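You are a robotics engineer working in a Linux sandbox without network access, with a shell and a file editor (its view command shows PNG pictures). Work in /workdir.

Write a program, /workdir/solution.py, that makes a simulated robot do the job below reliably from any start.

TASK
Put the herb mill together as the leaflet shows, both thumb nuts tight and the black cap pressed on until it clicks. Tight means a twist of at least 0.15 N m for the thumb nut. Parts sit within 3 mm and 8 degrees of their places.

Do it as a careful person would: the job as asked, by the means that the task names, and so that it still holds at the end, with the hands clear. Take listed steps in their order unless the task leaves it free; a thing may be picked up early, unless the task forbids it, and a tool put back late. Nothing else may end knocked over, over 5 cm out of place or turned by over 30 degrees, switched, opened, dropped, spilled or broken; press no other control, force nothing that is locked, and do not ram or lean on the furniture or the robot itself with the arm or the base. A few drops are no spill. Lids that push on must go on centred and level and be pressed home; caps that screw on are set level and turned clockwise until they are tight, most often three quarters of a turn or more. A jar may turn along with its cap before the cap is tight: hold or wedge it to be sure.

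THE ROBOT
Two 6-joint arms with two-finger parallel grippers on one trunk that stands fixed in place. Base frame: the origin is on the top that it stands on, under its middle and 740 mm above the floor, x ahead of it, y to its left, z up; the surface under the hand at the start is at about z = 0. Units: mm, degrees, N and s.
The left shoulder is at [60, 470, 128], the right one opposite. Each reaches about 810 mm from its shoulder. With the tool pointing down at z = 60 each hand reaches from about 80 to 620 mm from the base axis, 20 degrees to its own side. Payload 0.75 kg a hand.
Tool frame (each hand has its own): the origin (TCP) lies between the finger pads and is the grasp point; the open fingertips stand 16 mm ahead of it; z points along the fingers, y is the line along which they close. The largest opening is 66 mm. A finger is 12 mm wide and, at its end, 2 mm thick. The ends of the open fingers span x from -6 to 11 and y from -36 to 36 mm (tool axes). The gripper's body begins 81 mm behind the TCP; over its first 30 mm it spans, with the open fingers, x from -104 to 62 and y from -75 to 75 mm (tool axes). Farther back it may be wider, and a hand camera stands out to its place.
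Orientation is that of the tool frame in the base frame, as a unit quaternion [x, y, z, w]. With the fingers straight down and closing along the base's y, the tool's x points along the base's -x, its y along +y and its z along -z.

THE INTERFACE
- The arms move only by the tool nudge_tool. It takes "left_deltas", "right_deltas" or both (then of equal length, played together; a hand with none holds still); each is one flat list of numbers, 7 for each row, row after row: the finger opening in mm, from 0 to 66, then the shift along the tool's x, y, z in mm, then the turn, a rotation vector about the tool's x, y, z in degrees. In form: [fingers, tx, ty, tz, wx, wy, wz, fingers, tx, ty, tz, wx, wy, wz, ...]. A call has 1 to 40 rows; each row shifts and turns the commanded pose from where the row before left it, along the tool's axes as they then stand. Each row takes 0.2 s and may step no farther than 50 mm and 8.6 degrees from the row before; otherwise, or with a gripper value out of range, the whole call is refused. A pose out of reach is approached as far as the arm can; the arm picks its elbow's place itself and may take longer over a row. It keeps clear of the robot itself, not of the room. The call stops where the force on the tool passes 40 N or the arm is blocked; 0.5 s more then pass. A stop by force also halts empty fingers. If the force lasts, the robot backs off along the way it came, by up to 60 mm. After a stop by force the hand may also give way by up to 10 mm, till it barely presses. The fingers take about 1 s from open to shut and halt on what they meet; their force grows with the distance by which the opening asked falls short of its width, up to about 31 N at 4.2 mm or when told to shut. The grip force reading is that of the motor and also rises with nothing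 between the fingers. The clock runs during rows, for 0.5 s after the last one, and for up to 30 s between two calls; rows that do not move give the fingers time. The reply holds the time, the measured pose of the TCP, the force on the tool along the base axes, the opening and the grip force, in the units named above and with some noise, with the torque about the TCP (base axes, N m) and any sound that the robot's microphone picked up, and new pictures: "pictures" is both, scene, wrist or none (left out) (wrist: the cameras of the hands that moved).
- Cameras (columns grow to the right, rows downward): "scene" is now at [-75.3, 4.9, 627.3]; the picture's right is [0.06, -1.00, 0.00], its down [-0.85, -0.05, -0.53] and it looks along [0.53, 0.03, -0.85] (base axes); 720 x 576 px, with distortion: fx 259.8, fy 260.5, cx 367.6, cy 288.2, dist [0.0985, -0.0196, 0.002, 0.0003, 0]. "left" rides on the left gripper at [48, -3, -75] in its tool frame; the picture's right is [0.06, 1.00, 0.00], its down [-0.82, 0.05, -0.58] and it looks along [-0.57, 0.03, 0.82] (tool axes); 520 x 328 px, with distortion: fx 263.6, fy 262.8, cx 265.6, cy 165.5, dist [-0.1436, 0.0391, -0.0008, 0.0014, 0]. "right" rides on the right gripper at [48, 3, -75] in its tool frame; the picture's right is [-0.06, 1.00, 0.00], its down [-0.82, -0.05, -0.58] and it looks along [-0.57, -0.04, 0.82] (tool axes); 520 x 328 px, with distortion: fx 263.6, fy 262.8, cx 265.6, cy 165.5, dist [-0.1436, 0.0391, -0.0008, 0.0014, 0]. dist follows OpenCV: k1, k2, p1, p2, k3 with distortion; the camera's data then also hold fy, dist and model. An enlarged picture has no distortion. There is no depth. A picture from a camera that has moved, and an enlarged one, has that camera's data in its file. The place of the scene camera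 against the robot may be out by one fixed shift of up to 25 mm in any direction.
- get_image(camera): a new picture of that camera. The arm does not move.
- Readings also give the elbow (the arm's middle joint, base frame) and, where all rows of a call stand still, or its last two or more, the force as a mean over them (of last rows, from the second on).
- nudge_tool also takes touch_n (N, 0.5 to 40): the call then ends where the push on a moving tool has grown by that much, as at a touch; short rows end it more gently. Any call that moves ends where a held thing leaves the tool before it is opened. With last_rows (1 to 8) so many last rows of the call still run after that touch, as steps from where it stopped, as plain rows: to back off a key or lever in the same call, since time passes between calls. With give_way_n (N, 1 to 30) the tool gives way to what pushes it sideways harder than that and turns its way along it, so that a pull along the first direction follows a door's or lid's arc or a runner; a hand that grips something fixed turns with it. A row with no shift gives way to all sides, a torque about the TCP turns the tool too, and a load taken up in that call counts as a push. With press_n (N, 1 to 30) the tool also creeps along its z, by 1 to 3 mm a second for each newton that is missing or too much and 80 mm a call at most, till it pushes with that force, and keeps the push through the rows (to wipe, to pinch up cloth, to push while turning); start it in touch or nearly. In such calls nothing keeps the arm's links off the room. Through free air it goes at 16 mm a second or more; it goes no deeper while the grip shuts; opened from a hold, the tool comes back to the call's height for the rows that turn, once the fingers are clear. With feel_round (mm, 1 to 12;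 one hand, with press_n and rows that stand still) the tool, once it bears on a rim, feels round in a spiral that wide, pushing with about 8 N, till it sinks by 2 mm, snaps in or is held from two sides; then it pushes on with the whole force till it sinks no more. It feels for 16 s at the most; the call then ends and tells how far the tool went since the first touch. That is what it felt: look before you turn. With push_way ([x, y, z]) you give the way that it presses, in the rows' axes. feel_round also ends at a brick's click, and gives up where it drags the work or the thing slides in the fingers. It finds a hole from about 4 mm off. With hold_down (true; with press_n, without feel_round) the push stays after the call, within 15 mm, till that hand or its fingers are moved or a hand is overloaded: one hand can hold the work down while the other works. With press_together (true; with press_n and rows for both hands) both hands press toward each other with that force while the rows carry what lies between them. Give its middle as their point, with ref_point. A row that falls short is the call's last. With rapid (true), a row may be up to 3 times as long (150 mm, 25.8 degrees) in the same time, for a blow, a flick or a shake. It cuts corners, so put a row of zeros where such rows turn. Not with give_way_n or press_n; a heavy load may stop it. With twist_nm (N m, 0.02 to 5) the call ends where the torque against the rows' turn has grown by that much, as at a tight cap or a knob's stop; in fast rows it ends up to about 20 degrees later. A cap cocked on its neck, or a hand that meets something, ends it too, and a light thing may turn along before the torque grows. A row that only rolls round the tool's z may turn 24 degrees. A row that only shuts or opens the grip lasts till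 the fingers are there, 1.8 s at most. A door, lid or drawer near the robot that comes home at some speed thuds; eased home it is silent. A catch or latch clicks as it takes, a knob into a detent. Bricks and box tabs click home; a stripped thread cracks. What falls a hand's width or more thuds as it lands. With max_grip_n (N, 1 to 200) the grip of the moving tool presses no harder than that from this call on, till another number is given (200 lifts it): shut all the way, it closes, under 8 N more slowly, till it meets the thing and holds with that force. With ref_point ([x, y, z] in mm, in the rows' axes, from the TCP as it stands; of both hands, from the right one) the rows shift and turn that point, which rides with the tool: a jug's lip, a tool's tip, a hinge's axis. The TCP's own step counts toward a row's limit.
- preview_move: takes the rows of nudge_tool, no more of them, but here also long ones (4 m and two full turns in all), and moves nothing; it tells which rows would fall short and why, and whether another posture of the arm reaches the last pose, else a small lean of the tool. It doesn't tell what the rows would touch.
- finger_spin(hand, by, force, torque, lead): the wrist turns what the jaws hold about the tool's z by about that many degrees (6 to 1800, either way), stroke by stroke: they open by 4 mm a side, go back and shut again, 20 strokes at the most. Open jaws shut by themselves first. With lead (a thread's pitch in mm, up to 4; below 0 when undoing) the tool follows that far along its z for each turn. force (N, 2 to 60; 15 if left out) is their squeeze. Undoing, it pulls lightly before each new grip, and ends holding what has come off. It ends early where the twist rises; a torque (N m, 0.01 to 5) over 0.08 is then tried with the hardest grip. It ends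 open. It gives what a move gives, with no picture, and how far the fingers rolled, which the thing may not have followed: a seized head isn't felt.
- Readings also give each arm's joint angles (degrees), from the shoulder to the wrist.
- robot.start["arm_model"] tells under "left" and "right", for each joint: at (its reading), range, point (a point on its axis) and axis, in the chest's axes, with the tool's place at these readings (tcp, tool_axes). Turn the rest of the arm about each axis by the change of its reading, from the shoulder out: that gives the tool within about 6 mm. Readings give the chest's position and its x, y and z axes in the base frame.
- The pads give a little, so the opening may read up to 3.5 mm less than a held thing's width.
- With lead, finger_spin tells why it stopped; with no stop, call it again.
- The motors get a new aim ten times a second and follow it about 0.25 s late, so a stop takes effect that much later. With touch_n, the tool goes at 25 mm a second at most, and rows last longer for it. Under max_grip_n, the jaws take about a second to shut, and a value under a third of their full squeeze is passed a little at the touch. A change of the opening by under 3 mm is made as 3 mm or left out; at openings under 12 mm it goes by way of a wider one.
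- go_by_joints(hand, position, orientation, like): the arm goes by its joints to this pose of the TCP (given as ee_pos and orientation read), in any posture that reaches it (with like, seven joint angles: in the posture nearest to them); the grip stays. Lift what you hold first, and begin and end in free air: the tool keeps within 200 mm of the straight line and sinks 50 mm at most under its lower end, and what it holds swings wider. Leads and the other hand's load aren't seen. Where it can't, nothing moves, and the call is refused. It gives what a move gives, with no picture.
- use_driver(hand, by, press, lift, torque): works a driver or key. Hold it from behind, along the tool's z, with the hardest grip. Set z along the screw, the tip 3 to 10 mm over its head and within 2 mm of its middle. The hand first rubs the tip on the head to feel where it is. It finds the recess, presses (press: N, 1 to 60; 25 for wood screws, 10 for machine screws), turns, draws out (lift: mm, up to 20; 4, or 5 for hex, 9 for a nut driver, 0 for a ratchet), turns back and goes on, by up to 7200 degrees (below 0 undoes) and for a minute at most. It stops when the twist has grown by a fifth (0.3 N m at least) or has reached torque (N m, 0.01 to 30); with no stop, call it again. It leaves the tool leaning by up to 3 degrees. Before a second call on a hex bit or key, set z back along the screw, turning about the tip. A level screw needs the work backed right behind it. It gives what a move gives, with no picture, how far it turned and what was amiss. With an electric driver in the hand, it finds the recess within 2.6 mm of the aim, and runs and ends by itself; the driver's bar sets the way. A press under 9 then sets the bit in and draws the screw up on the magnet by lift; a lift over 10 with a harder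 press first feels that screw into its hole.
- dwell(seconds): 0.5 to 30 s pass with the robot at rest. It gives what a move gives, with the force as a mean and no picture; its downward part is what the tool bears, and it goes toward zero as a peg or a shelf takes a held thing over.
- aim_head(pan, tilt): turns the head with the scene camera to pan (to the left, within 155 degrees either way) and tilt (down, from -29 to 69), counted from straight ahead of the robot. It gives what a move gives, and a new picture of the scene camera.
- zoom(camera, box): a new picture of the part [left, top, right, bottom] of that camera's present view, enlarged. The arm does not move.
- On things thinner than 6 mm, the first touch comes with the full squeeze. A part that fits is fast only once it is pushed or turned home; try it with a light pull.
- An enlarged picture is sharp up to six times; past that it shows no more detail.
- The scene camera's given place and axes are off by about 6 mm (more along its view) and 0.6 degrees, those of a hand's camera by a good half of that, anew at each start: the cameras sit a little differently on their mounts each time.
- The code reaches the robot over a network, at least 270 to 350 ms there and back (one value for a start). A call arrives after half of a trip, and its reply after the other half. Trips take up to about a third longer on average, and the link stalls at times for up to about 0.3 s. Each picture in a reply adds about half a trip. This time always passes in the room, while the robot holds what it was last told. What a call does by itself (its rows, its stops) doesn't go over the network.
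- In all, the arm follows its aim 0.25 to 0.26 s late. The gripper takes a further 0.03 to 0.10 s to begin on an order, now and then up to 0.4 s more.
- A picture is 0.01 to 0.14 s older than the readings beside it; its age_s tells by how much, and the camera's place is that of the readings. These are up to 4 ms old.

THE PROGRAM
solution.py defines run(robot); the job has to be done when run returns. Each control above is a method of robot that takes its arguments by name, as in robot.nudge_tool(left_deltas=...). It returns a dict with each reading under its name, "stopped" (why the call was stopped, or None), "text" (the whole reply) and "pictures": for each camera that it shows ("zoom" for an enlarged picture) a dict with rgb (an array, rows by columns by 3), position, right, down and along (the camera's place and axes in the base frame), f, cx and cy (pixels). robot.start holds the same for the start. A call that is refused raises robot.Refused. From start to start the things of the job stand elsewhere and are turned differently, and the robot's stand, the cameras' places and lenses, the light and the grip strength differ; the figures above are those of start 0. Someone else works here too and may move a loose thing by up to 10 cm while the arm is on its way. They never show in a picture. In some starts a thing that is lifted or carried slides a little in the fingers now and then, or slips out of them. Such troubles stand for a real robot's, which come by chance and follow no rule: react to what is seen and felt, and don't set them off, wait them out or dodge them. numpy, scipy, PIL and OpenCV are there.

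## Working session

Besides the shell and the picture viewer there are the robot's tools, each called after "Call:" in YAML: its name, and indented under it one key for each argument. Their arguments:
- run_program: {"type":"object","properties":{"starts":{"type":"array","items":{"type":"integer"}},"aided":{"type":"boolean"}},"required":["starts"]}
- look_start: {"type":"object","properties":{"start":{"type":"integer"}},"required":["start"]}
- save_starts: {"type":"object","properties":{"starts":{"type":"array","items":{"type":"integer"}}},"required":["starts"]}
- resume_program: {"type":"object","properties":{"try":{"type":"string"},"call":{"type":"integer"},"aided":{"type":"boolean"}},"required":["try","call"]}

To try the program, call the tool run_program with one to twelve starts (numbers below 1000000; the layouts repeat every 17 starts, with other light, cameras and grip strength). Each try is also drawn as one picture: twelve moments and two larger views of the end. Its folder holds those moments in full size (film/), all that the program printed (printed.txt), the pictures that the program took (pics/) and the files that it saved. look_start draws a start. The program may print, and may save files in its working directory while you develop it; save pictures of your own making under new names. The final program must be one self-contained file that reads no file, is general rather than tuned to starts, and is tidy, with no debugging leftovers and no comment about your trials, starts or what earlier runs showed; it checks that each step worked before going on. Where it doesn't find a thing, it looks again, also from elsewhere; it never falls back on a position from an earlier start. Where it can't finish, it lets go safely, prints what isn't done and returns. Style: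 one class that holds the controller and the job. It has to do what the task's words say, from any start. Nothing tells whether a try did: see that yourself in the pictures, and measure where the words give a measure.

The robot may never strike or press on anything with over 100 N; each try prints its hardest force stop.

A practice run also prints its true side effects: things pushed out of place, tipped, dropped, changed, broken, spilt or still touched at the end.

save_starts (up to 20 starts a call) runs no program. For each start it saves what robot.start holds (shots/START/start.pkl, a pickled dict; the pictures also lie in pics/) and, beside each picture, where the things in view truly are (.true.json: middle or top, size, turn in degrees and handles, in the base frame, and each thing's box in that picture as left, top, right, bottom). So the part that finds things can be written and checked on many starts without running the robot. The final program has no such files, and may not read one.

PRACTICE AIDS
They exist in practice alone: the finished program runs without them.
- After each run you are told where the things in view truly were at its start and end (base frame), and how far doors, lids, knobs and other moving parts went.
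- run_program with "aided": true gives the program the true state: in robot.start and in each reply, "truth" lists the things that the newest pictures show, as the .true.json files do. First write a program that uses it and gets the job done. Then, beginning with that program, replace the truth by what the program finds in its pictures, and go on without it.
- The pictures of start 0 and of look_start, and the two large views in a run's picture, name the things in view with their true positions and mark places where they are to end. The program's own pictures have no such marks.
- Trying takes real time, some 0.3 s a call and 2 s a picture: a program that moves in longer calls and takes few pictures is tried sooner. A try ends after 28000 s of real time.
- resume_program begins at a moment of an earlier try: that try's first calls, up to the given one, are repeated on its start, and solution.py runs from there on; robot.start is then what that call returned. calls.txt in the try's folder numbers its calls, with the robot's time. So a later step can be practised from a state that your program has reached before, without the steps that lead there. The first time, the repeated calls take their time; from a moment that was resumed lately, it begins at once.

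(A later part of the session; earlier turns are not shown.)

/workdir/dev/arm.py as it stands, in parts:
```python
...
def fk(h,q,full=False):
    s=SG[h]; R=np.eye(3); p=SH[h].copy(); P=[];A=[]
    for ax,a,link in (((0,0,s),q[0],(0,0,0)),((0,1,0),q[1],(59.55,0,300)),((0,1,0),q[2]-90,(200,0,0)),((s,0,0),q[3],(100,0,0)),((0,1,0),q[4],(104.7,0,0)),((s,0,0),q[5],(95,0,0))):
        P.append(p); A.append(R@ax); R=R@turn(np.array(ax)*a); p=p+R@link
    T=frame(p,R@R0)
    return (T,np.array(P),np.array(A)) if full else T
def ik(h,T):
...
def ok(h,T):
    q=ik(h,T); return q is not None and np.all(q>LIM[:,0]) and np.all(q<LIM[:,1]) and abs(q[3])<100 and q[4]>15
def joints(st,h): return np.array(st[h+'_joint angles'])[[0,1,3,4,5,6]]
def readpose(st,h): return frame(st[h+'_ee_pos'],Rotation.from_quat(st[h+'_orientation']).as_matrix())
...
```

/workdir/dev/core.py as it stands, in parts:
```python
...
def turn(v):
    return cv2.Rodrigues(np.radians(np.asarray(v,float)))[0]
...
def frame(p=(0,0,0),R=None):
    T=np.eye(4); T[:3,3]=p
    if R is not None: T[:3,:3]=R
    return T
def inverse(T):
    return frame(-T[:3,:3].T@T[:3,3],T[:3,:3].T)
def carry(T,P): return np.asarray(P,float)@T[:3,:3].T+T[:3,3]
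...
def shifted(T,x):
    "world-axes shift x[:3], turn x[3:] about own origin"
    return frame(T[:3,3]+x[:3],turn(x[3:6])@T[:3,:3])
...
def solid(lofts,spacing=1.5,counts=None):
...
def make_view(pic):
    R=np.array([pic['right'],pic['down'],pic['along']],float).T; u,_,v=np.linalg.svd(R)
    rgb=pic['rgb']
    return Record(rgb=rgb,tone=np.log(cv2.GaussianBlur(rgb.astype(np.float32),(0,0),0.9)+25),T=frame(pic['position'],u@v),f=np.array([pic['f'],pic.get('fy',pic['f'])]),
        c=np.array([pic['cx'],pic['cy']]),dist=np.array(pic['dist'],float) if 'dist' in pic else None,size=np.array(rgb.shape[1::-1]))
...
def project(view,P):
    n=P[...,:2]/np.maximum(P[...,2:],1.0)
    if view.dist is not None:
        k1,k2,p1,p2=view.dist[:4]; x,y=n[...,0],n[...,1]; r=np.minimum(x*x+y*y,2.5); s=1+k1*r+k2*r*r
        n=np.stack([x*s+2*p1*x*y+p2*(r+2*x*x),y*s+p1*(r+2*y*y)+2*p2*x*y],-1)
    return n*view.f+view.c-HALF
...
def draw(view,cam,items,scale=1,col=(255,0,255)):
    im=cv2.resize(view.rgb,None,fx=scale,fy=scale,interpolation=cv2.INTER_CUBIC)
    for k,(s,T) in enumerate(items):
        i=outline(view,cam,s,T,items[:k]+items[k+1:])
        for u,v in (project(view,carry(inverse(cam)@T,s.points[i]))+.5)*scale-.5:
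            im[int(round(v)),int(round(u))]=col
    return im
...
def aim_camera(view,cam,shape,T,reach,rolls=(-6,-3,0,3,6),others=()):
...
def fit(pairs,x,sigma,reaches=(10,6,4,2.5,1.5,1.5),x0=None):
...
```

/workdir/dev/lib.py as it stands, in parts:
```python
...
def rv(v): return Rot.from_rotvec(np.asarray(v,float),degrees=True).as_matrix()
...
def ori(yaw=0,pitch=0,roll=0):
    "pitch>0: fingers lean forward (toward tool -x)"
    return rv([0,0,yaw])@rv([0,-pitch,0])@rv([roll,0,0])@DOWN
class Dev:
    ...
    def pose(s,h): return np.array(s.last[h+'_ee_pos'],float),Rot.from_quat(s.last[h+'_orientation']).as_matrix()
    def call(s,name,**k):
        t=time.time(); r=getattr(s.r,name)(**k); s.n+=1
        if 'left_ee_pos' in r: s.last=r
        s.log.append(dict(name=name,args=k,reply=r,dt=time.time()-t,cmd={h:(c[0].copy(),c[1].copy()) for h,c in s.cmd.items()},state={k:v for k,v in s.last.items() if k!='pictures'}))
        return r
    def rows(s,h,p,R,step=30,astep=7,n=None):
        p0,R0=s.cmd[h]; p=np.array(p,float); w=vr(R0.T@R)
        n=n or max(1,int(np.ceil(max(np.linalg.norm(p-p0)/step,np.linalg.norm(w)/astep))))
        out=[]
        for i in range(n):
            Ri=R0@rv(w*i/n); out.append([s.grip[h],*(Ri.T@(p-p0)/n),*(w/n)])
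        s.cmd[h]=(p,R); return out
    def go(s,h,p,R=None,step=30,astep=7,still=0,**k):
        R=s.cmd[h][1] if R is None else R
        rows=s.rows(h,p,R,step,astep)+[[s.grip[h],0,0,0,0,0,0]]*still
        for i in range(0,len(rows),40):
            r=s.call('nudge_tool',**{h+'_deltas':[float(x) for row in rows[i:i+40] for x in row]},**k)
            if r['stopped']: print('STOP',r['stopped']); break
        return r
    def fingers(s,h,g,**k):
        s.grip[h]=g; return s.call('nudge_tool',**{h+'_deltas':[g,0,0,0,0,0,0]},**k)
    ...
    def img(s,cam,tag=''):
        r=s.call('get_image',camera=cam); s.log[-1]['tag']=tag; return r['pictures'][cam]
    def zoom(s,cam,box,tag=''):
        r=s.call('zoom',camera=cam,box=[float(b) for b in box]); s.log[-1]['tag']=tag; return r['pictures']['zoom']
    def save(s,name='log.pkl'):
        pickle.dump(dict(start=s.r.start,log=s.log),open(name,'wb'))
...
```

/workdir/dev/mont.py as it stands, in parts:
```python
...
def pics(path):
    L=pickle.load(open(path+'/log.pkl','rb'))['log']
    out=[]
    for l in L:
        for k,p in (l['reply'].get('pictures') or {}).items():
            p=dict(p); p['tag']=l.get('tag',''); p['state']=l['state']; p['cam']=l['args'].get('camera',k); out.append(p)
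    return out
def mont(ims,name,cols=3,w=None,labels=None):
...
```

View /workdir/m.png

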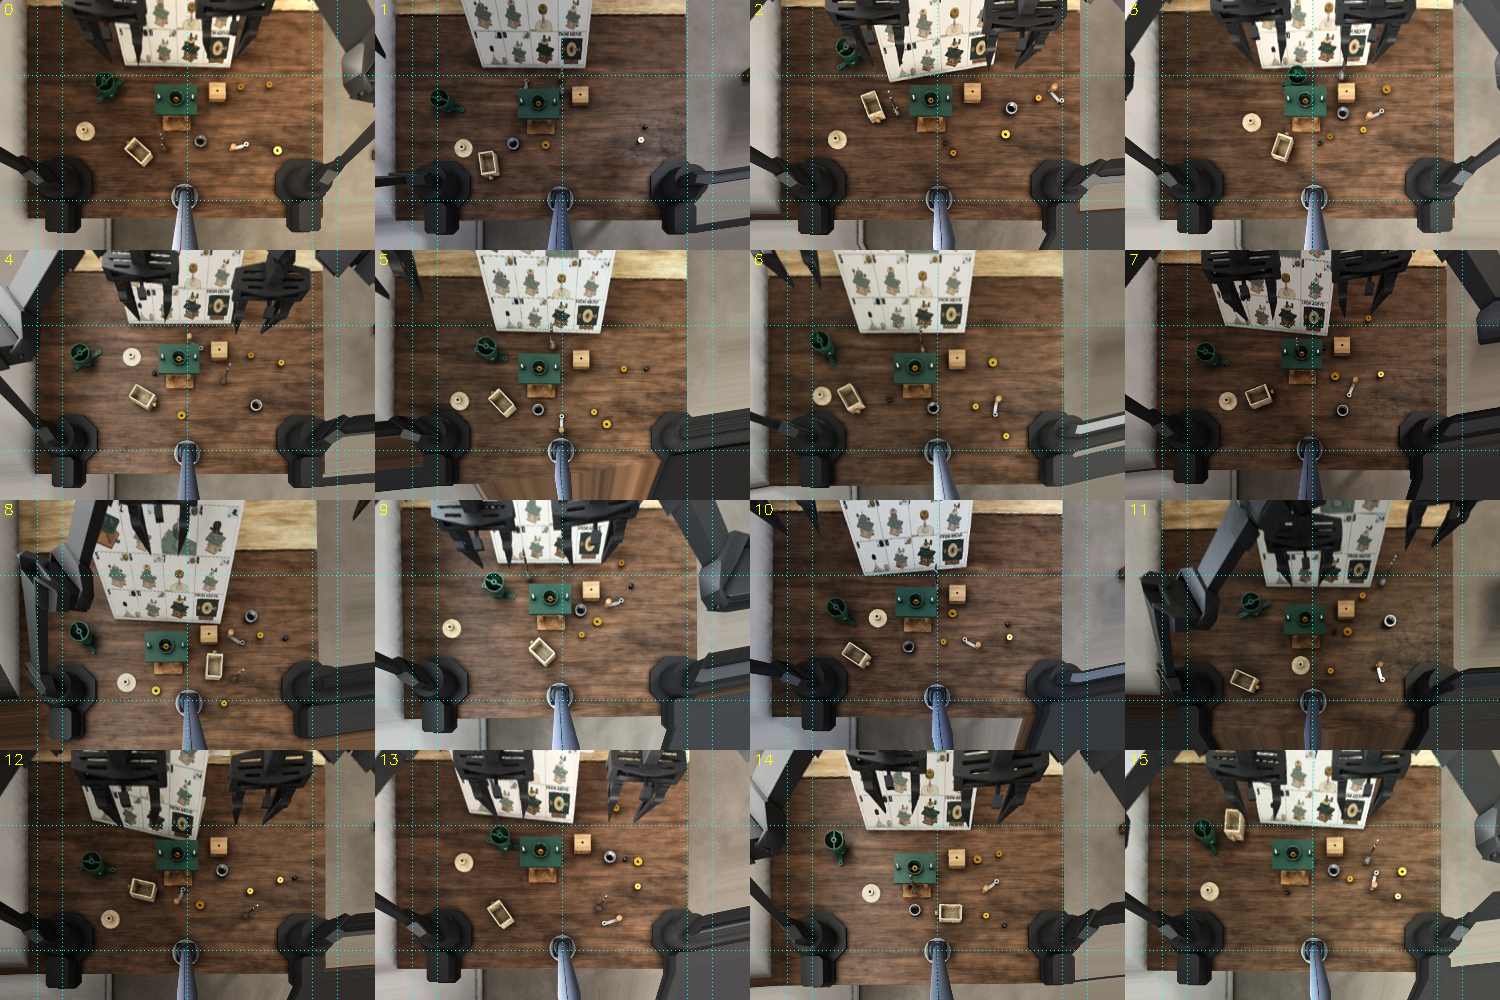

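```bash
cd /workdir/dev; python3 -c "
from arm import *
import pickle
np.set_printoptions(precision=0,suppress=True,linewidth=160)
for s in (0,2):
  for l in pickle.load(open(f'/workdir/runs/004_start{s}/log.pkl','rb'))['log']:
    if l['reply']['stopped'] and 'blocked' in l['reply']['stopped']:
      q=joints(l['state'],'left'); T,P,A=fk('left',q,True); corner=P[1]+turn([0,0,-q[0]])@turn([0,q[1],0])@[0,0,300]
      print(corner,P[2],P[3],P[4],P[5],T[:3,3],carry(T,[-104,0,-100]),l['reply']['stopped'][29:80])
"
cd ..; cat > solution.py <<'E'
import sys; sys.path.insert(0,'/workdir/dev')
from lib import *
from arm import *
def safe(h,T):
    if not ok(h,T): return False
    q=ik(h,T); _,P,A=fk(h,q,True); corner=P[1]+turn([0,0,SG[h]*q[0]])@turn([0,q[1],0])@[0,0,300]
    body=carry(T,[[x,y,z] for x in(-104,62) for y in(-75,75) for z in(-81,-111)])
    if h=='left' and (corner[1]>510 or P[:,1].max()>500 or body[:,1].max()>560): return False
    if min(np.hypot(*body[:,:2].T).min(),np.hypot(*P[3:,:2].T).min()-20)<70: return False
    return body[:,0].max()<520 and P[4:,2].min()>120
def run(robot):
    d=Dev(robot); t0=time.time()
    home={'left':[280,330,250],'right':[280,-330,250]}
    for h in home: d.go(h,home[h],ori(0))
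    def jgo(h,T):
        q0=ik(h,frame(*d.cmd[h])); q1=ik(h,T); n=max(1,int(np.abs(q1-q0).max()/3.5)+1); rows=[]
        for t in np.arange(1,n+1)/n:
            F=fk(h,q0+(q1-q0)*t); rows+=d.rows(h,F[:3,3],F[:3,:3],45,8)
        for i in range(0,len(rows),40):
            r=d.call('nudge_tool',**{h+'_deltas':[float(x) for row in rows[i:i+40] for x in row]})
            if r['stopped'] or 'reach' in r['text']: print('TROUBLE',r['text'][-300:]); d.cmd[h]=d.pose(h)
    v0={h:make_view(robot.start['pictures'][h]) for h in home}
    mount={h:inverse(readpose(robot.start,h))@v0[h].T for h in home}
    def shot(h,X,rad,tag):
        T=frame(*d.pose(h))@mount[h]; c=project(v0[h],carry(inverse(T),X)); w=min(520,max(90,2*(rad/np.linalg.norm(X-T[:3,3])*263+12)*520/328)); s=np.array([w,w*328/520])/2
        c=np.clip(c,s,np.array([520,328])-s); d.zoom(h,[*(c-s),*(c+s)],tag)
    def viewpose(X,az,el,dist):
        R=ori(az,55-el); look=rv([0,0,az])@rv([0,el,0])@np.array([1,0,0])
        return frame(X-look*dist-R@np.array([48,0,-75]),R)
    # own fingers
    for h in home:
        for g in(66,40,15,0):
            d.fingers(h,g); d.img(h,f'own{h[0]}{g}'); d.zoom(h,[135,90,395,254],f'oz{h[0]}{g}')
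        d.fingers(h,66)
    # left gripper seen by the right camera
    d.fingers('left',30)
    for k,(pl,Rl) in enumerate([([260,60,210],ori(-90,20)),([260,60,210],ori(0,0)),([260,60,210],ori(-45,10)),([260,60,210],ori(-180+1,0))]):
        if not ok('left',frame(pl,Rl)): print('skip',k); continue
        jgo('left',frame(pl,Rl))
        for el in (15,):
            T=viewpose(np.array(pl)+[0,0,25],80,el,230); print(k,safe('right',T))
            jgo('right',T); d.img('right',f'gripF{k}'); shot('right',np.array(pl)+[0,0,25.],55,f'gripZ{k}')
    d.fingers('left',66)
    for h in home: jgo(h,frame(home[h],ori(0)))
    things=robot.start['truth']
    for t in things:
        X=np.array(t['centre']); name=t['name'].split()[-1]
        if name in('leaflet',): continue
        h='left' if X[1]>0 else 'right'; rad=max(t['size'])/2*1.1
        for el,dist in((22,175),(50,170),(80,170)):
            best=None
            for az in range(-180,180,10):
                T=viewpose(X,az,el,dist+(40 if name in('spindle','hopper') else 0))
                if not safe(h,T) or not safe(h,frame(T[:3,3]+[0,0,max(0,190-T[2,3])],T[:3,:3])): continue
                pts=carry(T,[[0,y,z] for y in(-40,0,40) for z in(16,-30)]+[[x,y,-90] for x in(-60,0,62) for y in(-75,0,75)])
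                gap=min(np.min(np.maximum(np.hypot(*(pts[:,:2]-o['centre'][:2]).T)-max(o['size'][:2])/2,pts[:,2]-o['foot_top_z'][1])) for o in things+[dict(centre=[345,30,0],size=[190,190],foot_top_z=[0,90])] if o['name']!='leaflet')
                cost=abs(ik(h,T)[3])+abs(ik(h,T)[5])*.3
                if gap>22 and (best is None or cost<best[0]): best=(cost,T)
            if best is None: print('none',name,el); continue
            T=best[1]; U=frame(T[:3,3]+[0,0,max(0,190-T[2,3])],T[:3,:3])
            jgo(h,U); d.go(h,T[:3,3],T[:3,:3],still=1); shot(h,X,rad,f'p_{name}_{el}'); d.go(h,U[:3,3])
        jgo(h,frame(home[h],ori(0)))
    print('real',time.time()-t0)
    d.save()
E
```

```text
[-75. 552. 383.] [-32. 526. 414.] [138. 422. 429.] [223. 371. 437.] [237. 362. 333.] [249. 355. 239.] [334. 331. 353.]  the arm was blocked (upper arm on something outsid
[-46. 414. 403.] [  3. 440. 427.] [179. 533. 423.] [268. 580. 421.] [271. 539. 325.] [274. 502. 237.] [351. 481. 358.]  the arm was blocked (hand on something outside); t
[-42. 563. 394.] [ -3. 527. 422.] [145. 393. 407.] [219. 326. 400.] [226. 334. 296.] [233. 341. 202.] [329. 345. 309.]  the arm was blocked (upper arm on something outsid
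[  1. 446. 421.] [ 55. 468. 434.] [230. 540. 367.] [317. 575. 334.] [324. 546. 234.] [331. 519. 143.] [418. 507. 257.] : the arm was blocked; the commanded pose is now th
[-76. 547. 384.] [-31. 522. 415.] [142. 424. 430.] [229. 375. 437.] [241. 367. 334.] [253. 359. 239.] [340. 339. 352.]  the arm was blocked (upper arm on something outsid
[-49. 412. 402.] [ -1. 438. 426.] [176. 531. 425.] [264. 578. 424.] [268. 538. 327.] [271. 502. 240.] [350. 482. 359.]  the arm was blocked (hand on something outside); t
[-40. 556. 397.] [  0. 522. 423.] [151. 391. 411.] [227. 326. 405.] [232. 336. 300.] [237. 344. 206.] [334. 352. 312.]  the arm was blocked (upper arm on something outsid
[ 40. 462. 427.] [ 95. 484. 432.] [263. 551. 348.] [348. 585. 306.] [355. 559. 205.] [362. 536. 113.] [452. 527. 225.] : the arm was blocked; the commanded pose is now th
```

Call:
run_program:
  starts: [0]
  aided: true

```text
start 0: the program crashed; ended at 80 s after 49 calls; force stops 0; side effects: none; picture: runs/005_start0/film.png
truly, at the start (base frame, mm): mill box middle [183.0, 183.0, 19.0], turned 138.0 degrees; burr spindle middle [199.0, 79.0, 58.0], turned 59.0 degrees; burr ring middle [225.0, -64.0, 10.0], turned 167.0 degrees; mill hopper middle [428.0, 297.0, 24.0], turned 131.0 degrees; hopper lid middle [269.0, 396.0, 8.0], turned 68.0 degrees; setting collar middle [192.0, -374.0, 5.0], turned 9.0 degrees; crank handle middle [208.0, -218.0, 17.0], turned 106.0 degrees; thumb nut middle [453.0, -339.0, 7.0], turned -11.0 degrees; thumb nut middle [442.0, -225.0, 7.0], turned -4.0 degrees; spindle cap middle [443.0, -42.0, 8.0], turned 48.0 degrees; spindle rest middle [420.0, -130.0, 11.0], turned -90.0 degrees; leaflet middle [627.0, 25.0, 133.0],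 turned -91.0 degrees
truly, at the end (base frame, mm): mill box middle [183.0, 183.0, 19.0], turned 138.0 degrees; burr spindle middle [199.0, 79.0, 58.0], turned 59.0 degrees; burr ring middle [225.0, -64.0, 10.0], turned 167.0 degrees; mill hopper middle [428.0, 297.0, 24.0], turned 131.0 degrees; hopper lid middle [269.0, 396.0, 8.0], turned 68.0 degrees; setting collar middle [192.0, -374.0, 5.0], turned 9.0 degrees; crank handle middle [208.0, -218.0, 17.0], turned 106.0 degrees; thumb nut middle [453.0, -339.0, 7.0], turned -11.0 degrees; thumb nut middle [442.0, -225.0, 7.0], turned -4.0 degrees; spindle cap middle [443.0, -42.0, 8.0], turned 48.0 degrees; spindle rest middle [420.0, -130.0, 11.0], turned -90.0 degrees
0 True
1 True
2 True
3 True
Traceback (most recent call last):
  File "solution.py", line 56, in run
    gap=min(np.min(np.maximum(np.hypot(*(pts[:,:2]-o['centre'][:2]).T)-max(o['size'][:2])/2,pts[:,2]-o['foot_top_z'][1])) for o in things+[dict(centre=[345,30,0],size=[190,190],foot_top_z=[0,90])] if o['name']!='leaflet')
  File "solution.py", line 56, in <genexpr>
    gap=min(np.min(np.maximum(np.hypot(*(pts[:,:2]-o['centre'][:2]).T)-max(o['size'][:2])/2,pts[:,2]-o['foot_top_z'][1])) for o in things+[dict(centre=[345,30,0],size=[190,190],foot_top_z=[0,90])] if o['name']!='leaflet')
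                                                                                                                                                                                                        ~^^^^^^^^
KeyError: 'name'
```

```bash
cd /workdir; sed -i "s/dict(centre=\[345,30,0\]/dict(name='mill',centre=[345,30,0]/" solution.py
```

```text
(no output)
```

Call:
run_program:
  starts: [0]
  aided: true

```text
start 0: the program ran to its end; ended at 344 s after 163 calls; force stops 0; side effects: none; picture: runs/006_start0/film.png
truly, at the start (base frame, mm): mill box middle [183.0, 183.0, 19.0], turned 138.0 degrees; burr spindle middle [199.0, 79.0, 58.0], turned 59.0 degrees; burr ring middle [225.0, -64.0, 10.0], turned 167.0 degrees; mill hopper middle [428.0, 297.0, 24.0], turned 131.0 degrees; hopper lid middle [269.0, 396.0, 8.0], turned 68.0 degrees; setting collar middle [192.0, -374.0, 5.0], turned 9.0 degrees; crank handle middle [208.0, -218.0, 17.0], turned 106.0 degrees; thumb nut middle [453.0, -339.0, 7.0], turned -11.0 degrees; thumb nut middle [442.0, -225.0, 7.0], turned -4.0 degrees; spindle cap middle [443.0, -42.0, 8.0], turned 48.0 degrees; spindle rest middle [420.0, -130.0, 11.0], turned -90.0 degrees; leaflet middle [627.0, 25.0, 133.0], turned -91.0 degrees
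truly, at the end (base frame, mm): mill box middle [183.0, 183.0, 19.0], turned 138.0 degrees; burr spindle middle [199.0, 79.0, 58.0], turned 59.0 degrees; burr ring middle [225.0, -64.0, 10.0], turned 167.0 degrees; mill hopper middle [428.0, 297.0, 24.0], turned 131.0 degrees; hopper lid middle [269.0, 396.0, 8.0], turned 68.0 degrees; setting collar middle [192.0, -374.0, 5.0], turned 9.0 degrees; crank handle middle [145.0, -145.0, 17.0], turned 116.0 degrees; thumb nut middle [453.0, -339.0, 7.0], turned -11.0 degrees; thumb nut middle [442.0, -225.0, 7.0], turned -4.0 degrees; spindle cap middle [443.0, -42.0, 8.0], turned 48.0 degrees; spindle rest middle [420.0, -130.0, 11.0], turned -90.0 degrees
0 True
1 True
2 True
3 True
none box 22
TROUBLE r_force: 0.0
right_joint angles: [31.9, -18.9, 0.0, 105.3, 0.5, 93.2, 31.6]
right_elbow: [25.0, -491.9, 430.9]
left joints allow a turn about the tool's z of: [50.0, -100.0]
chest position: [-0.2, 0.0, 128.0]
chest axes: [[1.0, 0.0, 0.0], [0.0, 1.0, 0.0], [0.0, 0.0, 1.0]]
head pan, tilt: [3.3, 58.3]
TROUBLE _force: 0.1
right_joint angles: [31.8, -19.0, 0.0, 105.3, 0.5, 93.2, 31.6]
right_elbow: [25.0, -491.9, 430.9]
left joints allow a turn about the tool's z of: [160.0, -180.0]
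chest position: [-0.2, 0.0, 128.0]
chest axes: [[1.0, 0.0, 0.0], [0.0, 1.0, 0.0], [0.0, 0.0, 1.0]]
head pan, tilt: [3.3, 58.3]
none ring 22
none lid 22
none collar 22
none nut 22
none nut 22
none cap 22
TROUBLE each, approached as far as the arm can: row 4 (row 4: the arm is stretched; short by 4.0 mm and 2.0 degrees)
right joints allow a turn about the tool's z of: [230.0, -110.0]
chest position: [-0.2, 0.0, 128.0]
chest axes: [[1.0, 0.0, 0.0], [0.0, 1.0, 0.0], [0.0, 0.0, 1.0]]
head pan, tilt: [3.3, 58.3]
none rest 22
real 246.46894764900208
```

```bash
cd /workdir; python3 dev/mont.py runs/006_start0 gripZ,gripF0,gripF1,ownl66,ownl15,ozl0,ozl40,ozr40,ozl66 3 520
```

```text
(no output)
```

View /workdir/m.png

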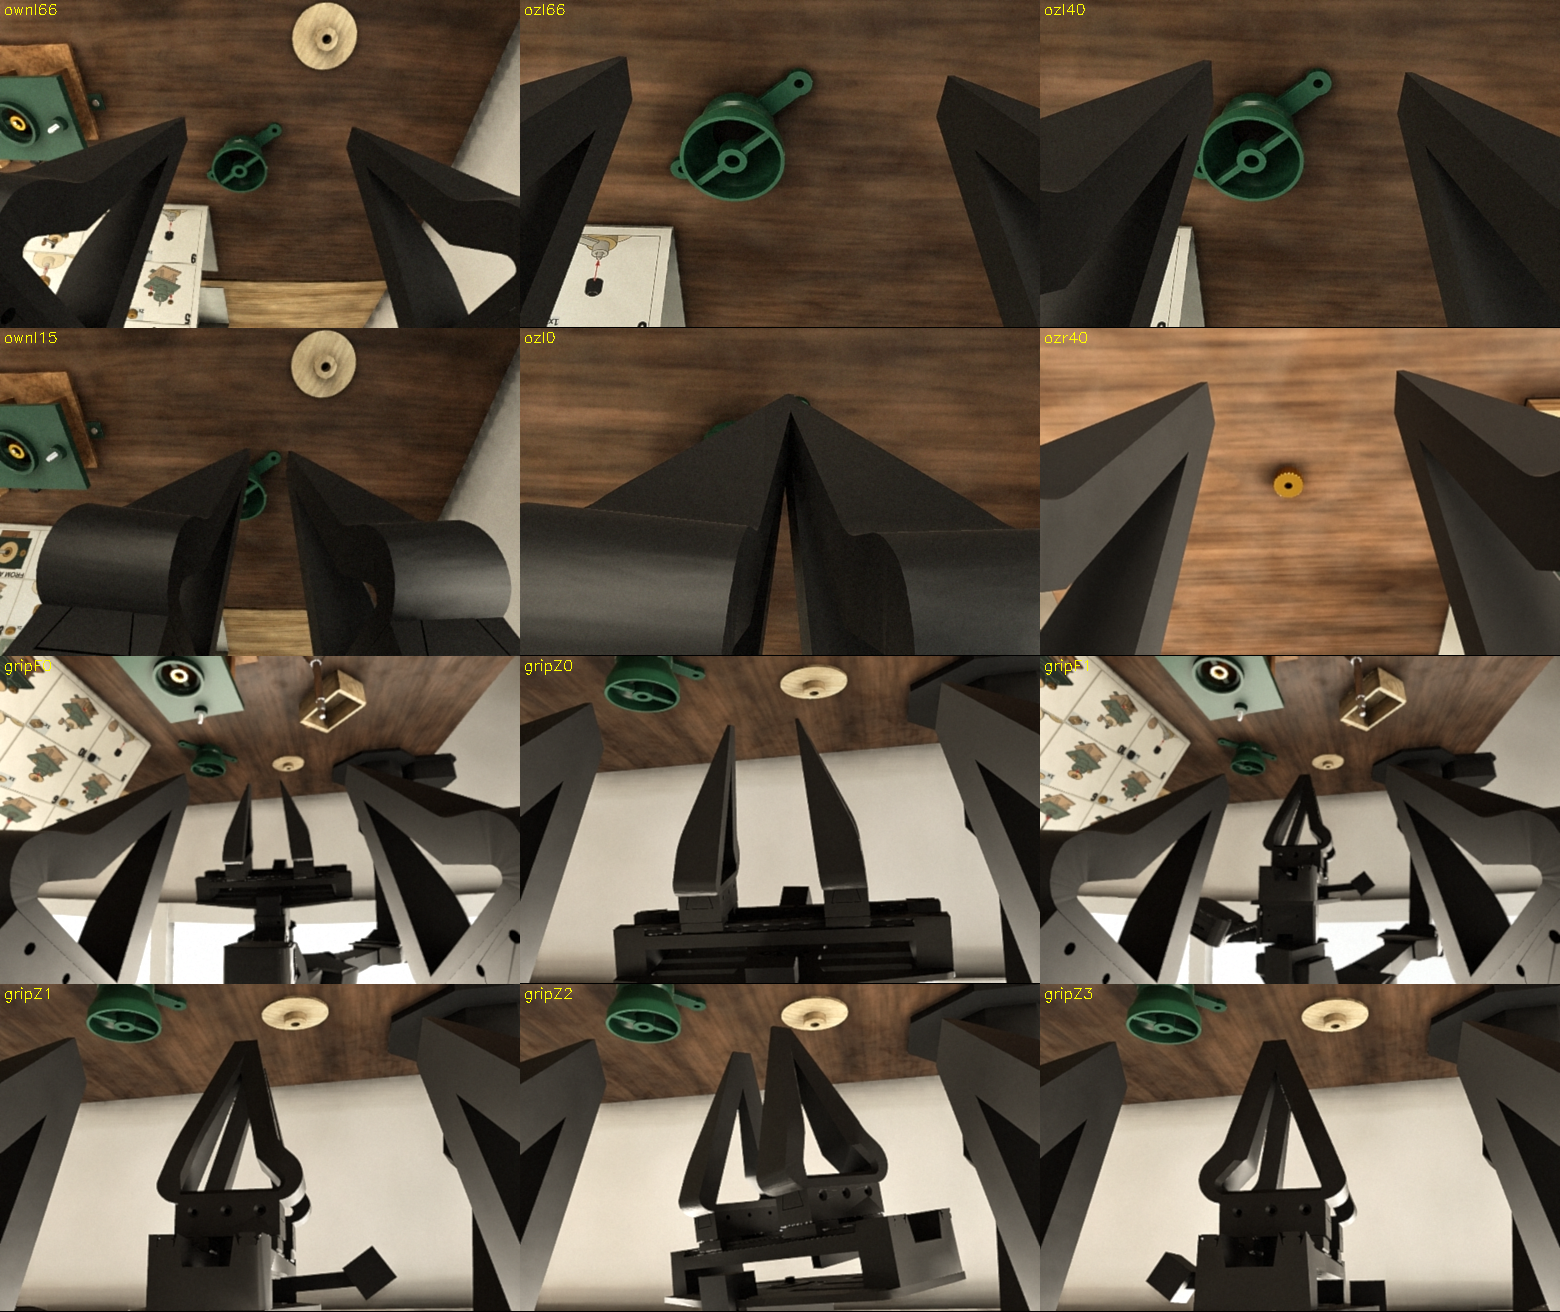

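```bash
cd /workdir; python3 dev/mont.py runs/006_start0 p_ 4 400
```

```text
(no output)
```

View /workdir/m.png

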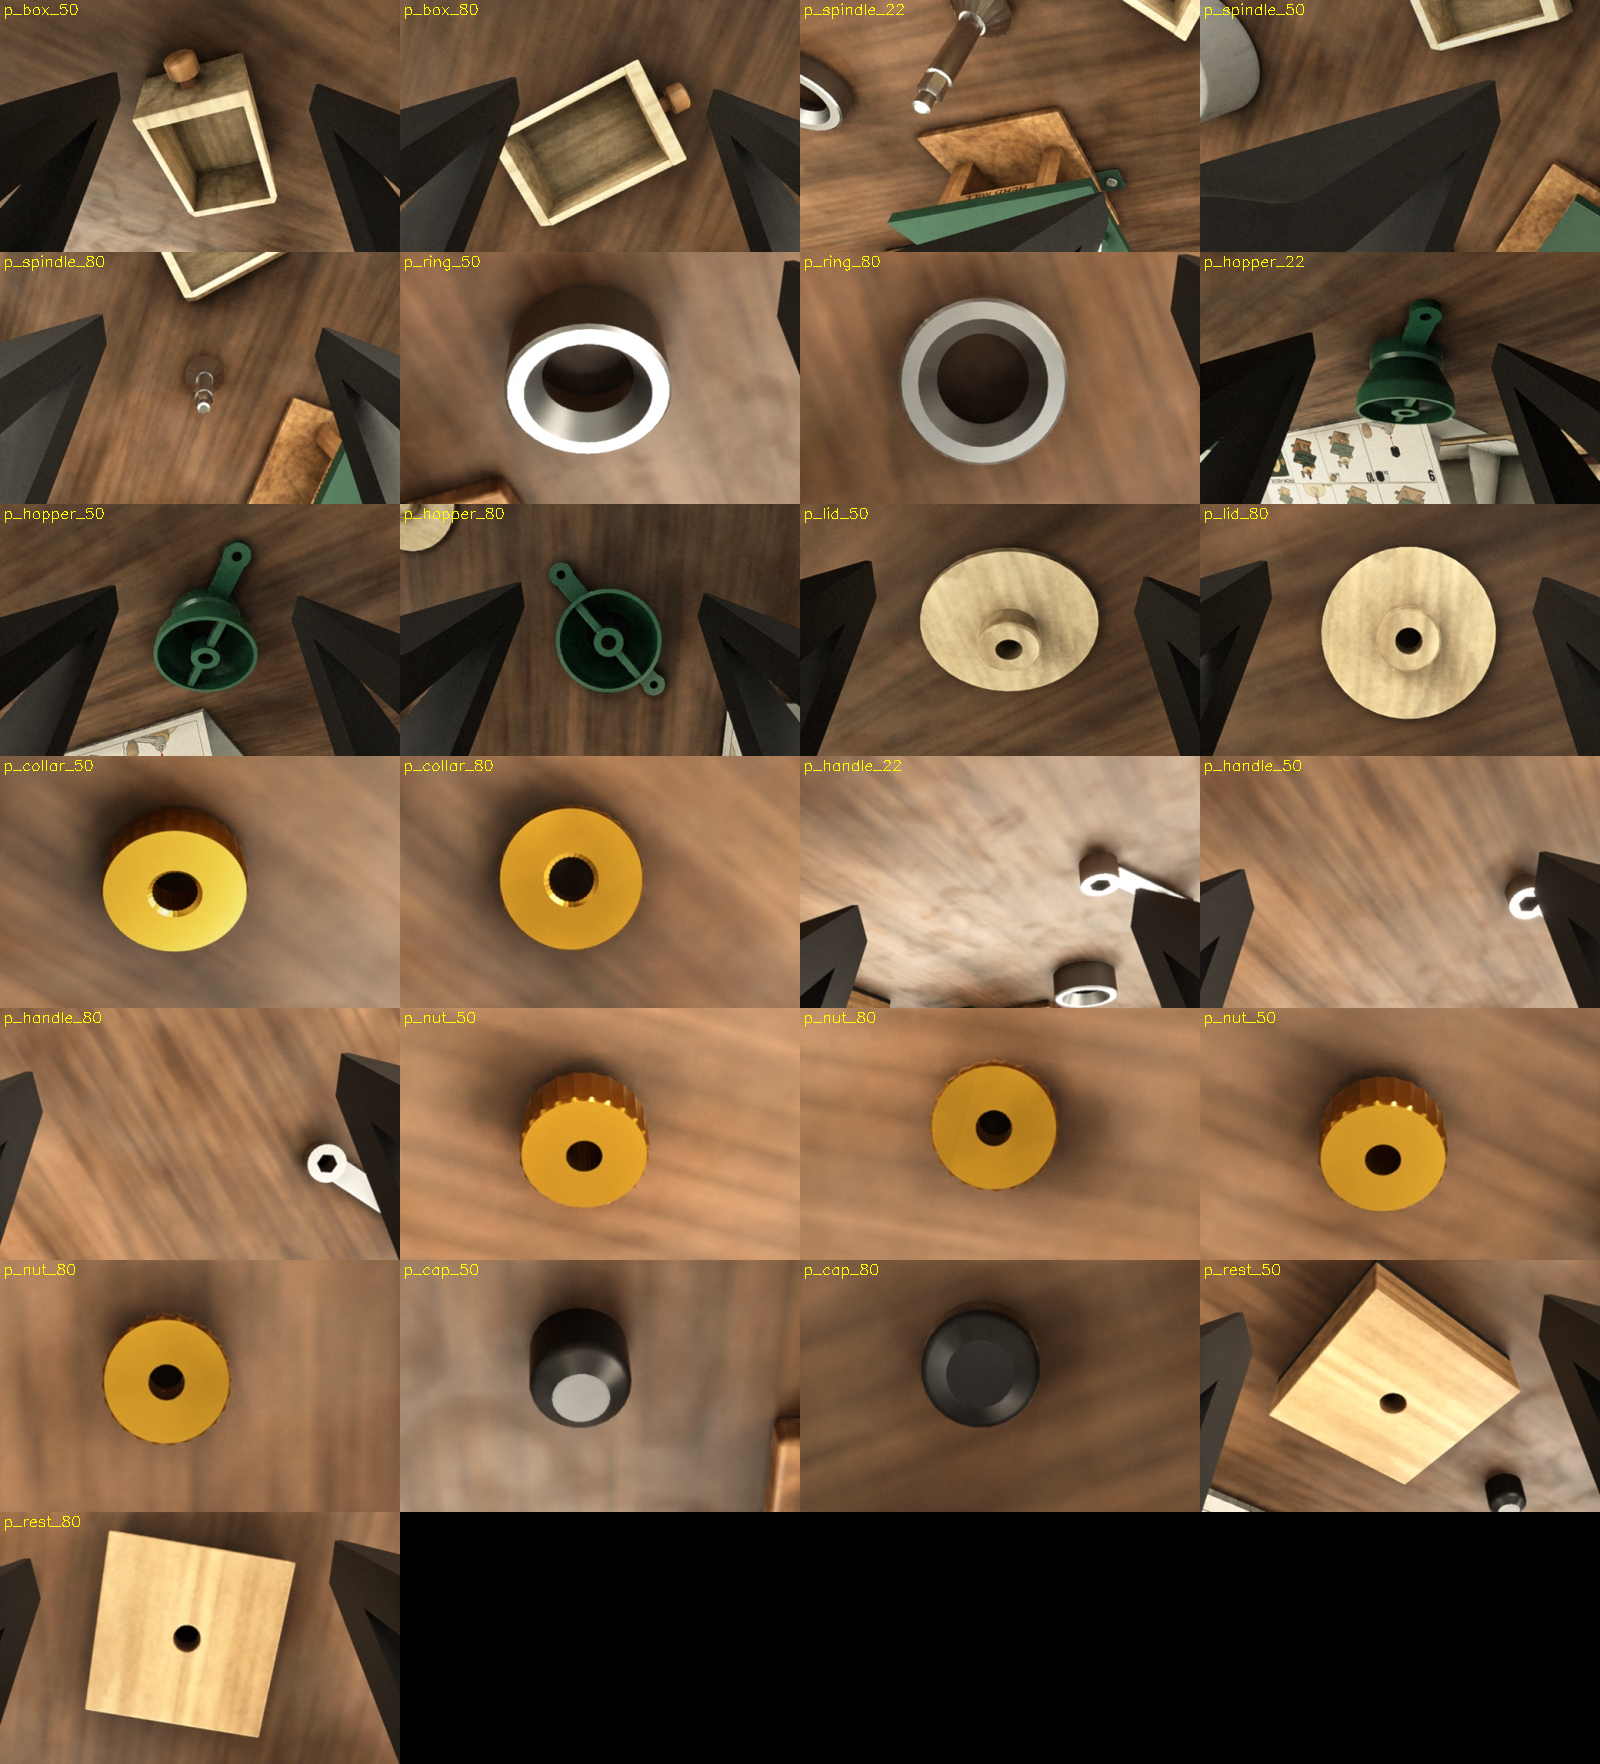

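```bash
cd /workdir/dev; cat > t6.py <<'E'
from arm import *
from mont import *
np.set_printoptions(precision=2,suppress=True,linewidth=160)
P={p['tag']:p for p in pics('/workdir/runs/006_start0')}
names=['a0','a1','t0','b0','b1','g','t1','t2','y0']; G0=np.array([-4,6,2,-17,17,1,11,11,0.])
cnt={}
def fingers(g,w):
    a0,a1,t0,b0,b1,gap,t1,t2,y0=g
    tip=np.array([(a0,0,16),(a1,0,16),(a1,t0,16),(a0,t0,16)]); mid=np.array([(b0,gap,-14),(b1,gap,-14),(b1,t1,-14),(b0,t2,-14)])
    L=np.array([[mid.mean(0)]*4,mid,tip,[tip.mean(0)]*4])+[0,w/2+y0,0]
    S=solid([L,(L*[1,-1,1])[:,::-1]],0.7,cnt.get(0)); cnt[0]=S.counts
    S.crease&=S.points[:,2]>-13.9
    k=S.points[:,2]>-13.9
    for a in('points','along','n1','n2','crease','length'): setattr(S,a,getattr(S,a)[k])
    return S
own=[(t,make_view(P[t])) for t in P if t.startswith('oz')]
ext=[(t,make_view(P[t])) for t in P if t.startswith('gripZ')]
H={'l':'left','r':'right'}
M={h:inverse(readpose(P[f'oz{h}66']['state'],H[h]))@make_view(P[f'oz{h}66']).T for h in 'lr'}
I=np.eye(4)
for h in 'lr':
    v=make_view(P[f'oz{h}40']); print(h,P[f'oz{h}40']['state'][H[h]+'_gripper_width'],[P[f'oz{h}{g}']['state'][H[h]+'_gripper_width'] for g in(66,15,0)])
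M0=dict(M)
E=[]
for t,v in ext:
    c=inverse(readpose(P[t]['state'],'left'))@v.T; sc,c=aim_camera(v,c,fingers(G0,P[t]['state']['left_gripper_width']),I,120); E.append(c)
def pairs(x):
    out=[]
    for t,v in own:
        h=t[2]; k=9+6*(h=='r'); out.append((v,shifted(M[h],x[k:k+6]),fingers(x[:9],P[t]['state'][H[h]+'_gripper_width']),I,()))
    for j,(t,v) in enumerate(ext):
        out.append((v,shifted(E[j],x[21+6*j:27+6*j]),fingers(x[:9],P[t]['state']['left_gripper_width']),I,()))
    return out
x0=np.r_[G0,np.zeros(36)]
x,q,C=fit(pairs,x0,[3]*8+[.5]+[3,3,3,.4,.4,1]*2+[8,8,8,3,3,3]*4,(25,20,15,12,10,8,6,5,4,3,2,2,1.5,1.5))
print(dict(zip(names,np.round(x[:9],2))),np.sqrt(np.diag(C))[:21]); print(x[9:].reshape(-1,6),np.round(q,2))
mont([draw(v,c,[(s,T)]) for v,c,s,T,_ in pairs(x)],'/workdir/m.png',3,520)
E
python3 t6.py
```

```text
l 40.2 [65.9, 14.8, 0.0]
r 40.2 [65.9, 14.8, 0.0]
{'a0': np.float64(-4.52), 'a1': np.float64(5.72), 't0': np.float64(0.55), 'b0': np.float64(-15.57), 'b1': np.float64(15.52), 'g': np.float64(3.11), 't1': np.float64(5.7), 't2': np.float64(14.89), 'y0': np.float64(-0.05)} [1.22 1.22 0.31 1.21 1.2  0.15 0.32 0.57 0.07 1.23 0.41 0.44 0.18 0.32 0.16 1.24 0.46 0.43 0.2  0.32 0.17]
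[[ 1.1  -2.09 -3.16 -0.19  0.06 -0.39]
 [ 1.02  0.28 -8.08  0.15 -0.19  0.17]
 [-6.48 -1.64 -0.03 -0.24  0.11  0.23]
 [-1.33 -0.56  0.09 -0.13 -1.25 -0.77]
 [-2.97  5.13  1.42 -1.33 -1.11 -1.65]
 [ 1.82 -0.98 -2.11  0.02  1.81 -1.33]] [0.81 0.8  0.77 0.43 0.79 0.81 0.78 0.33 0.86 0.62 0.68 0.79]
```

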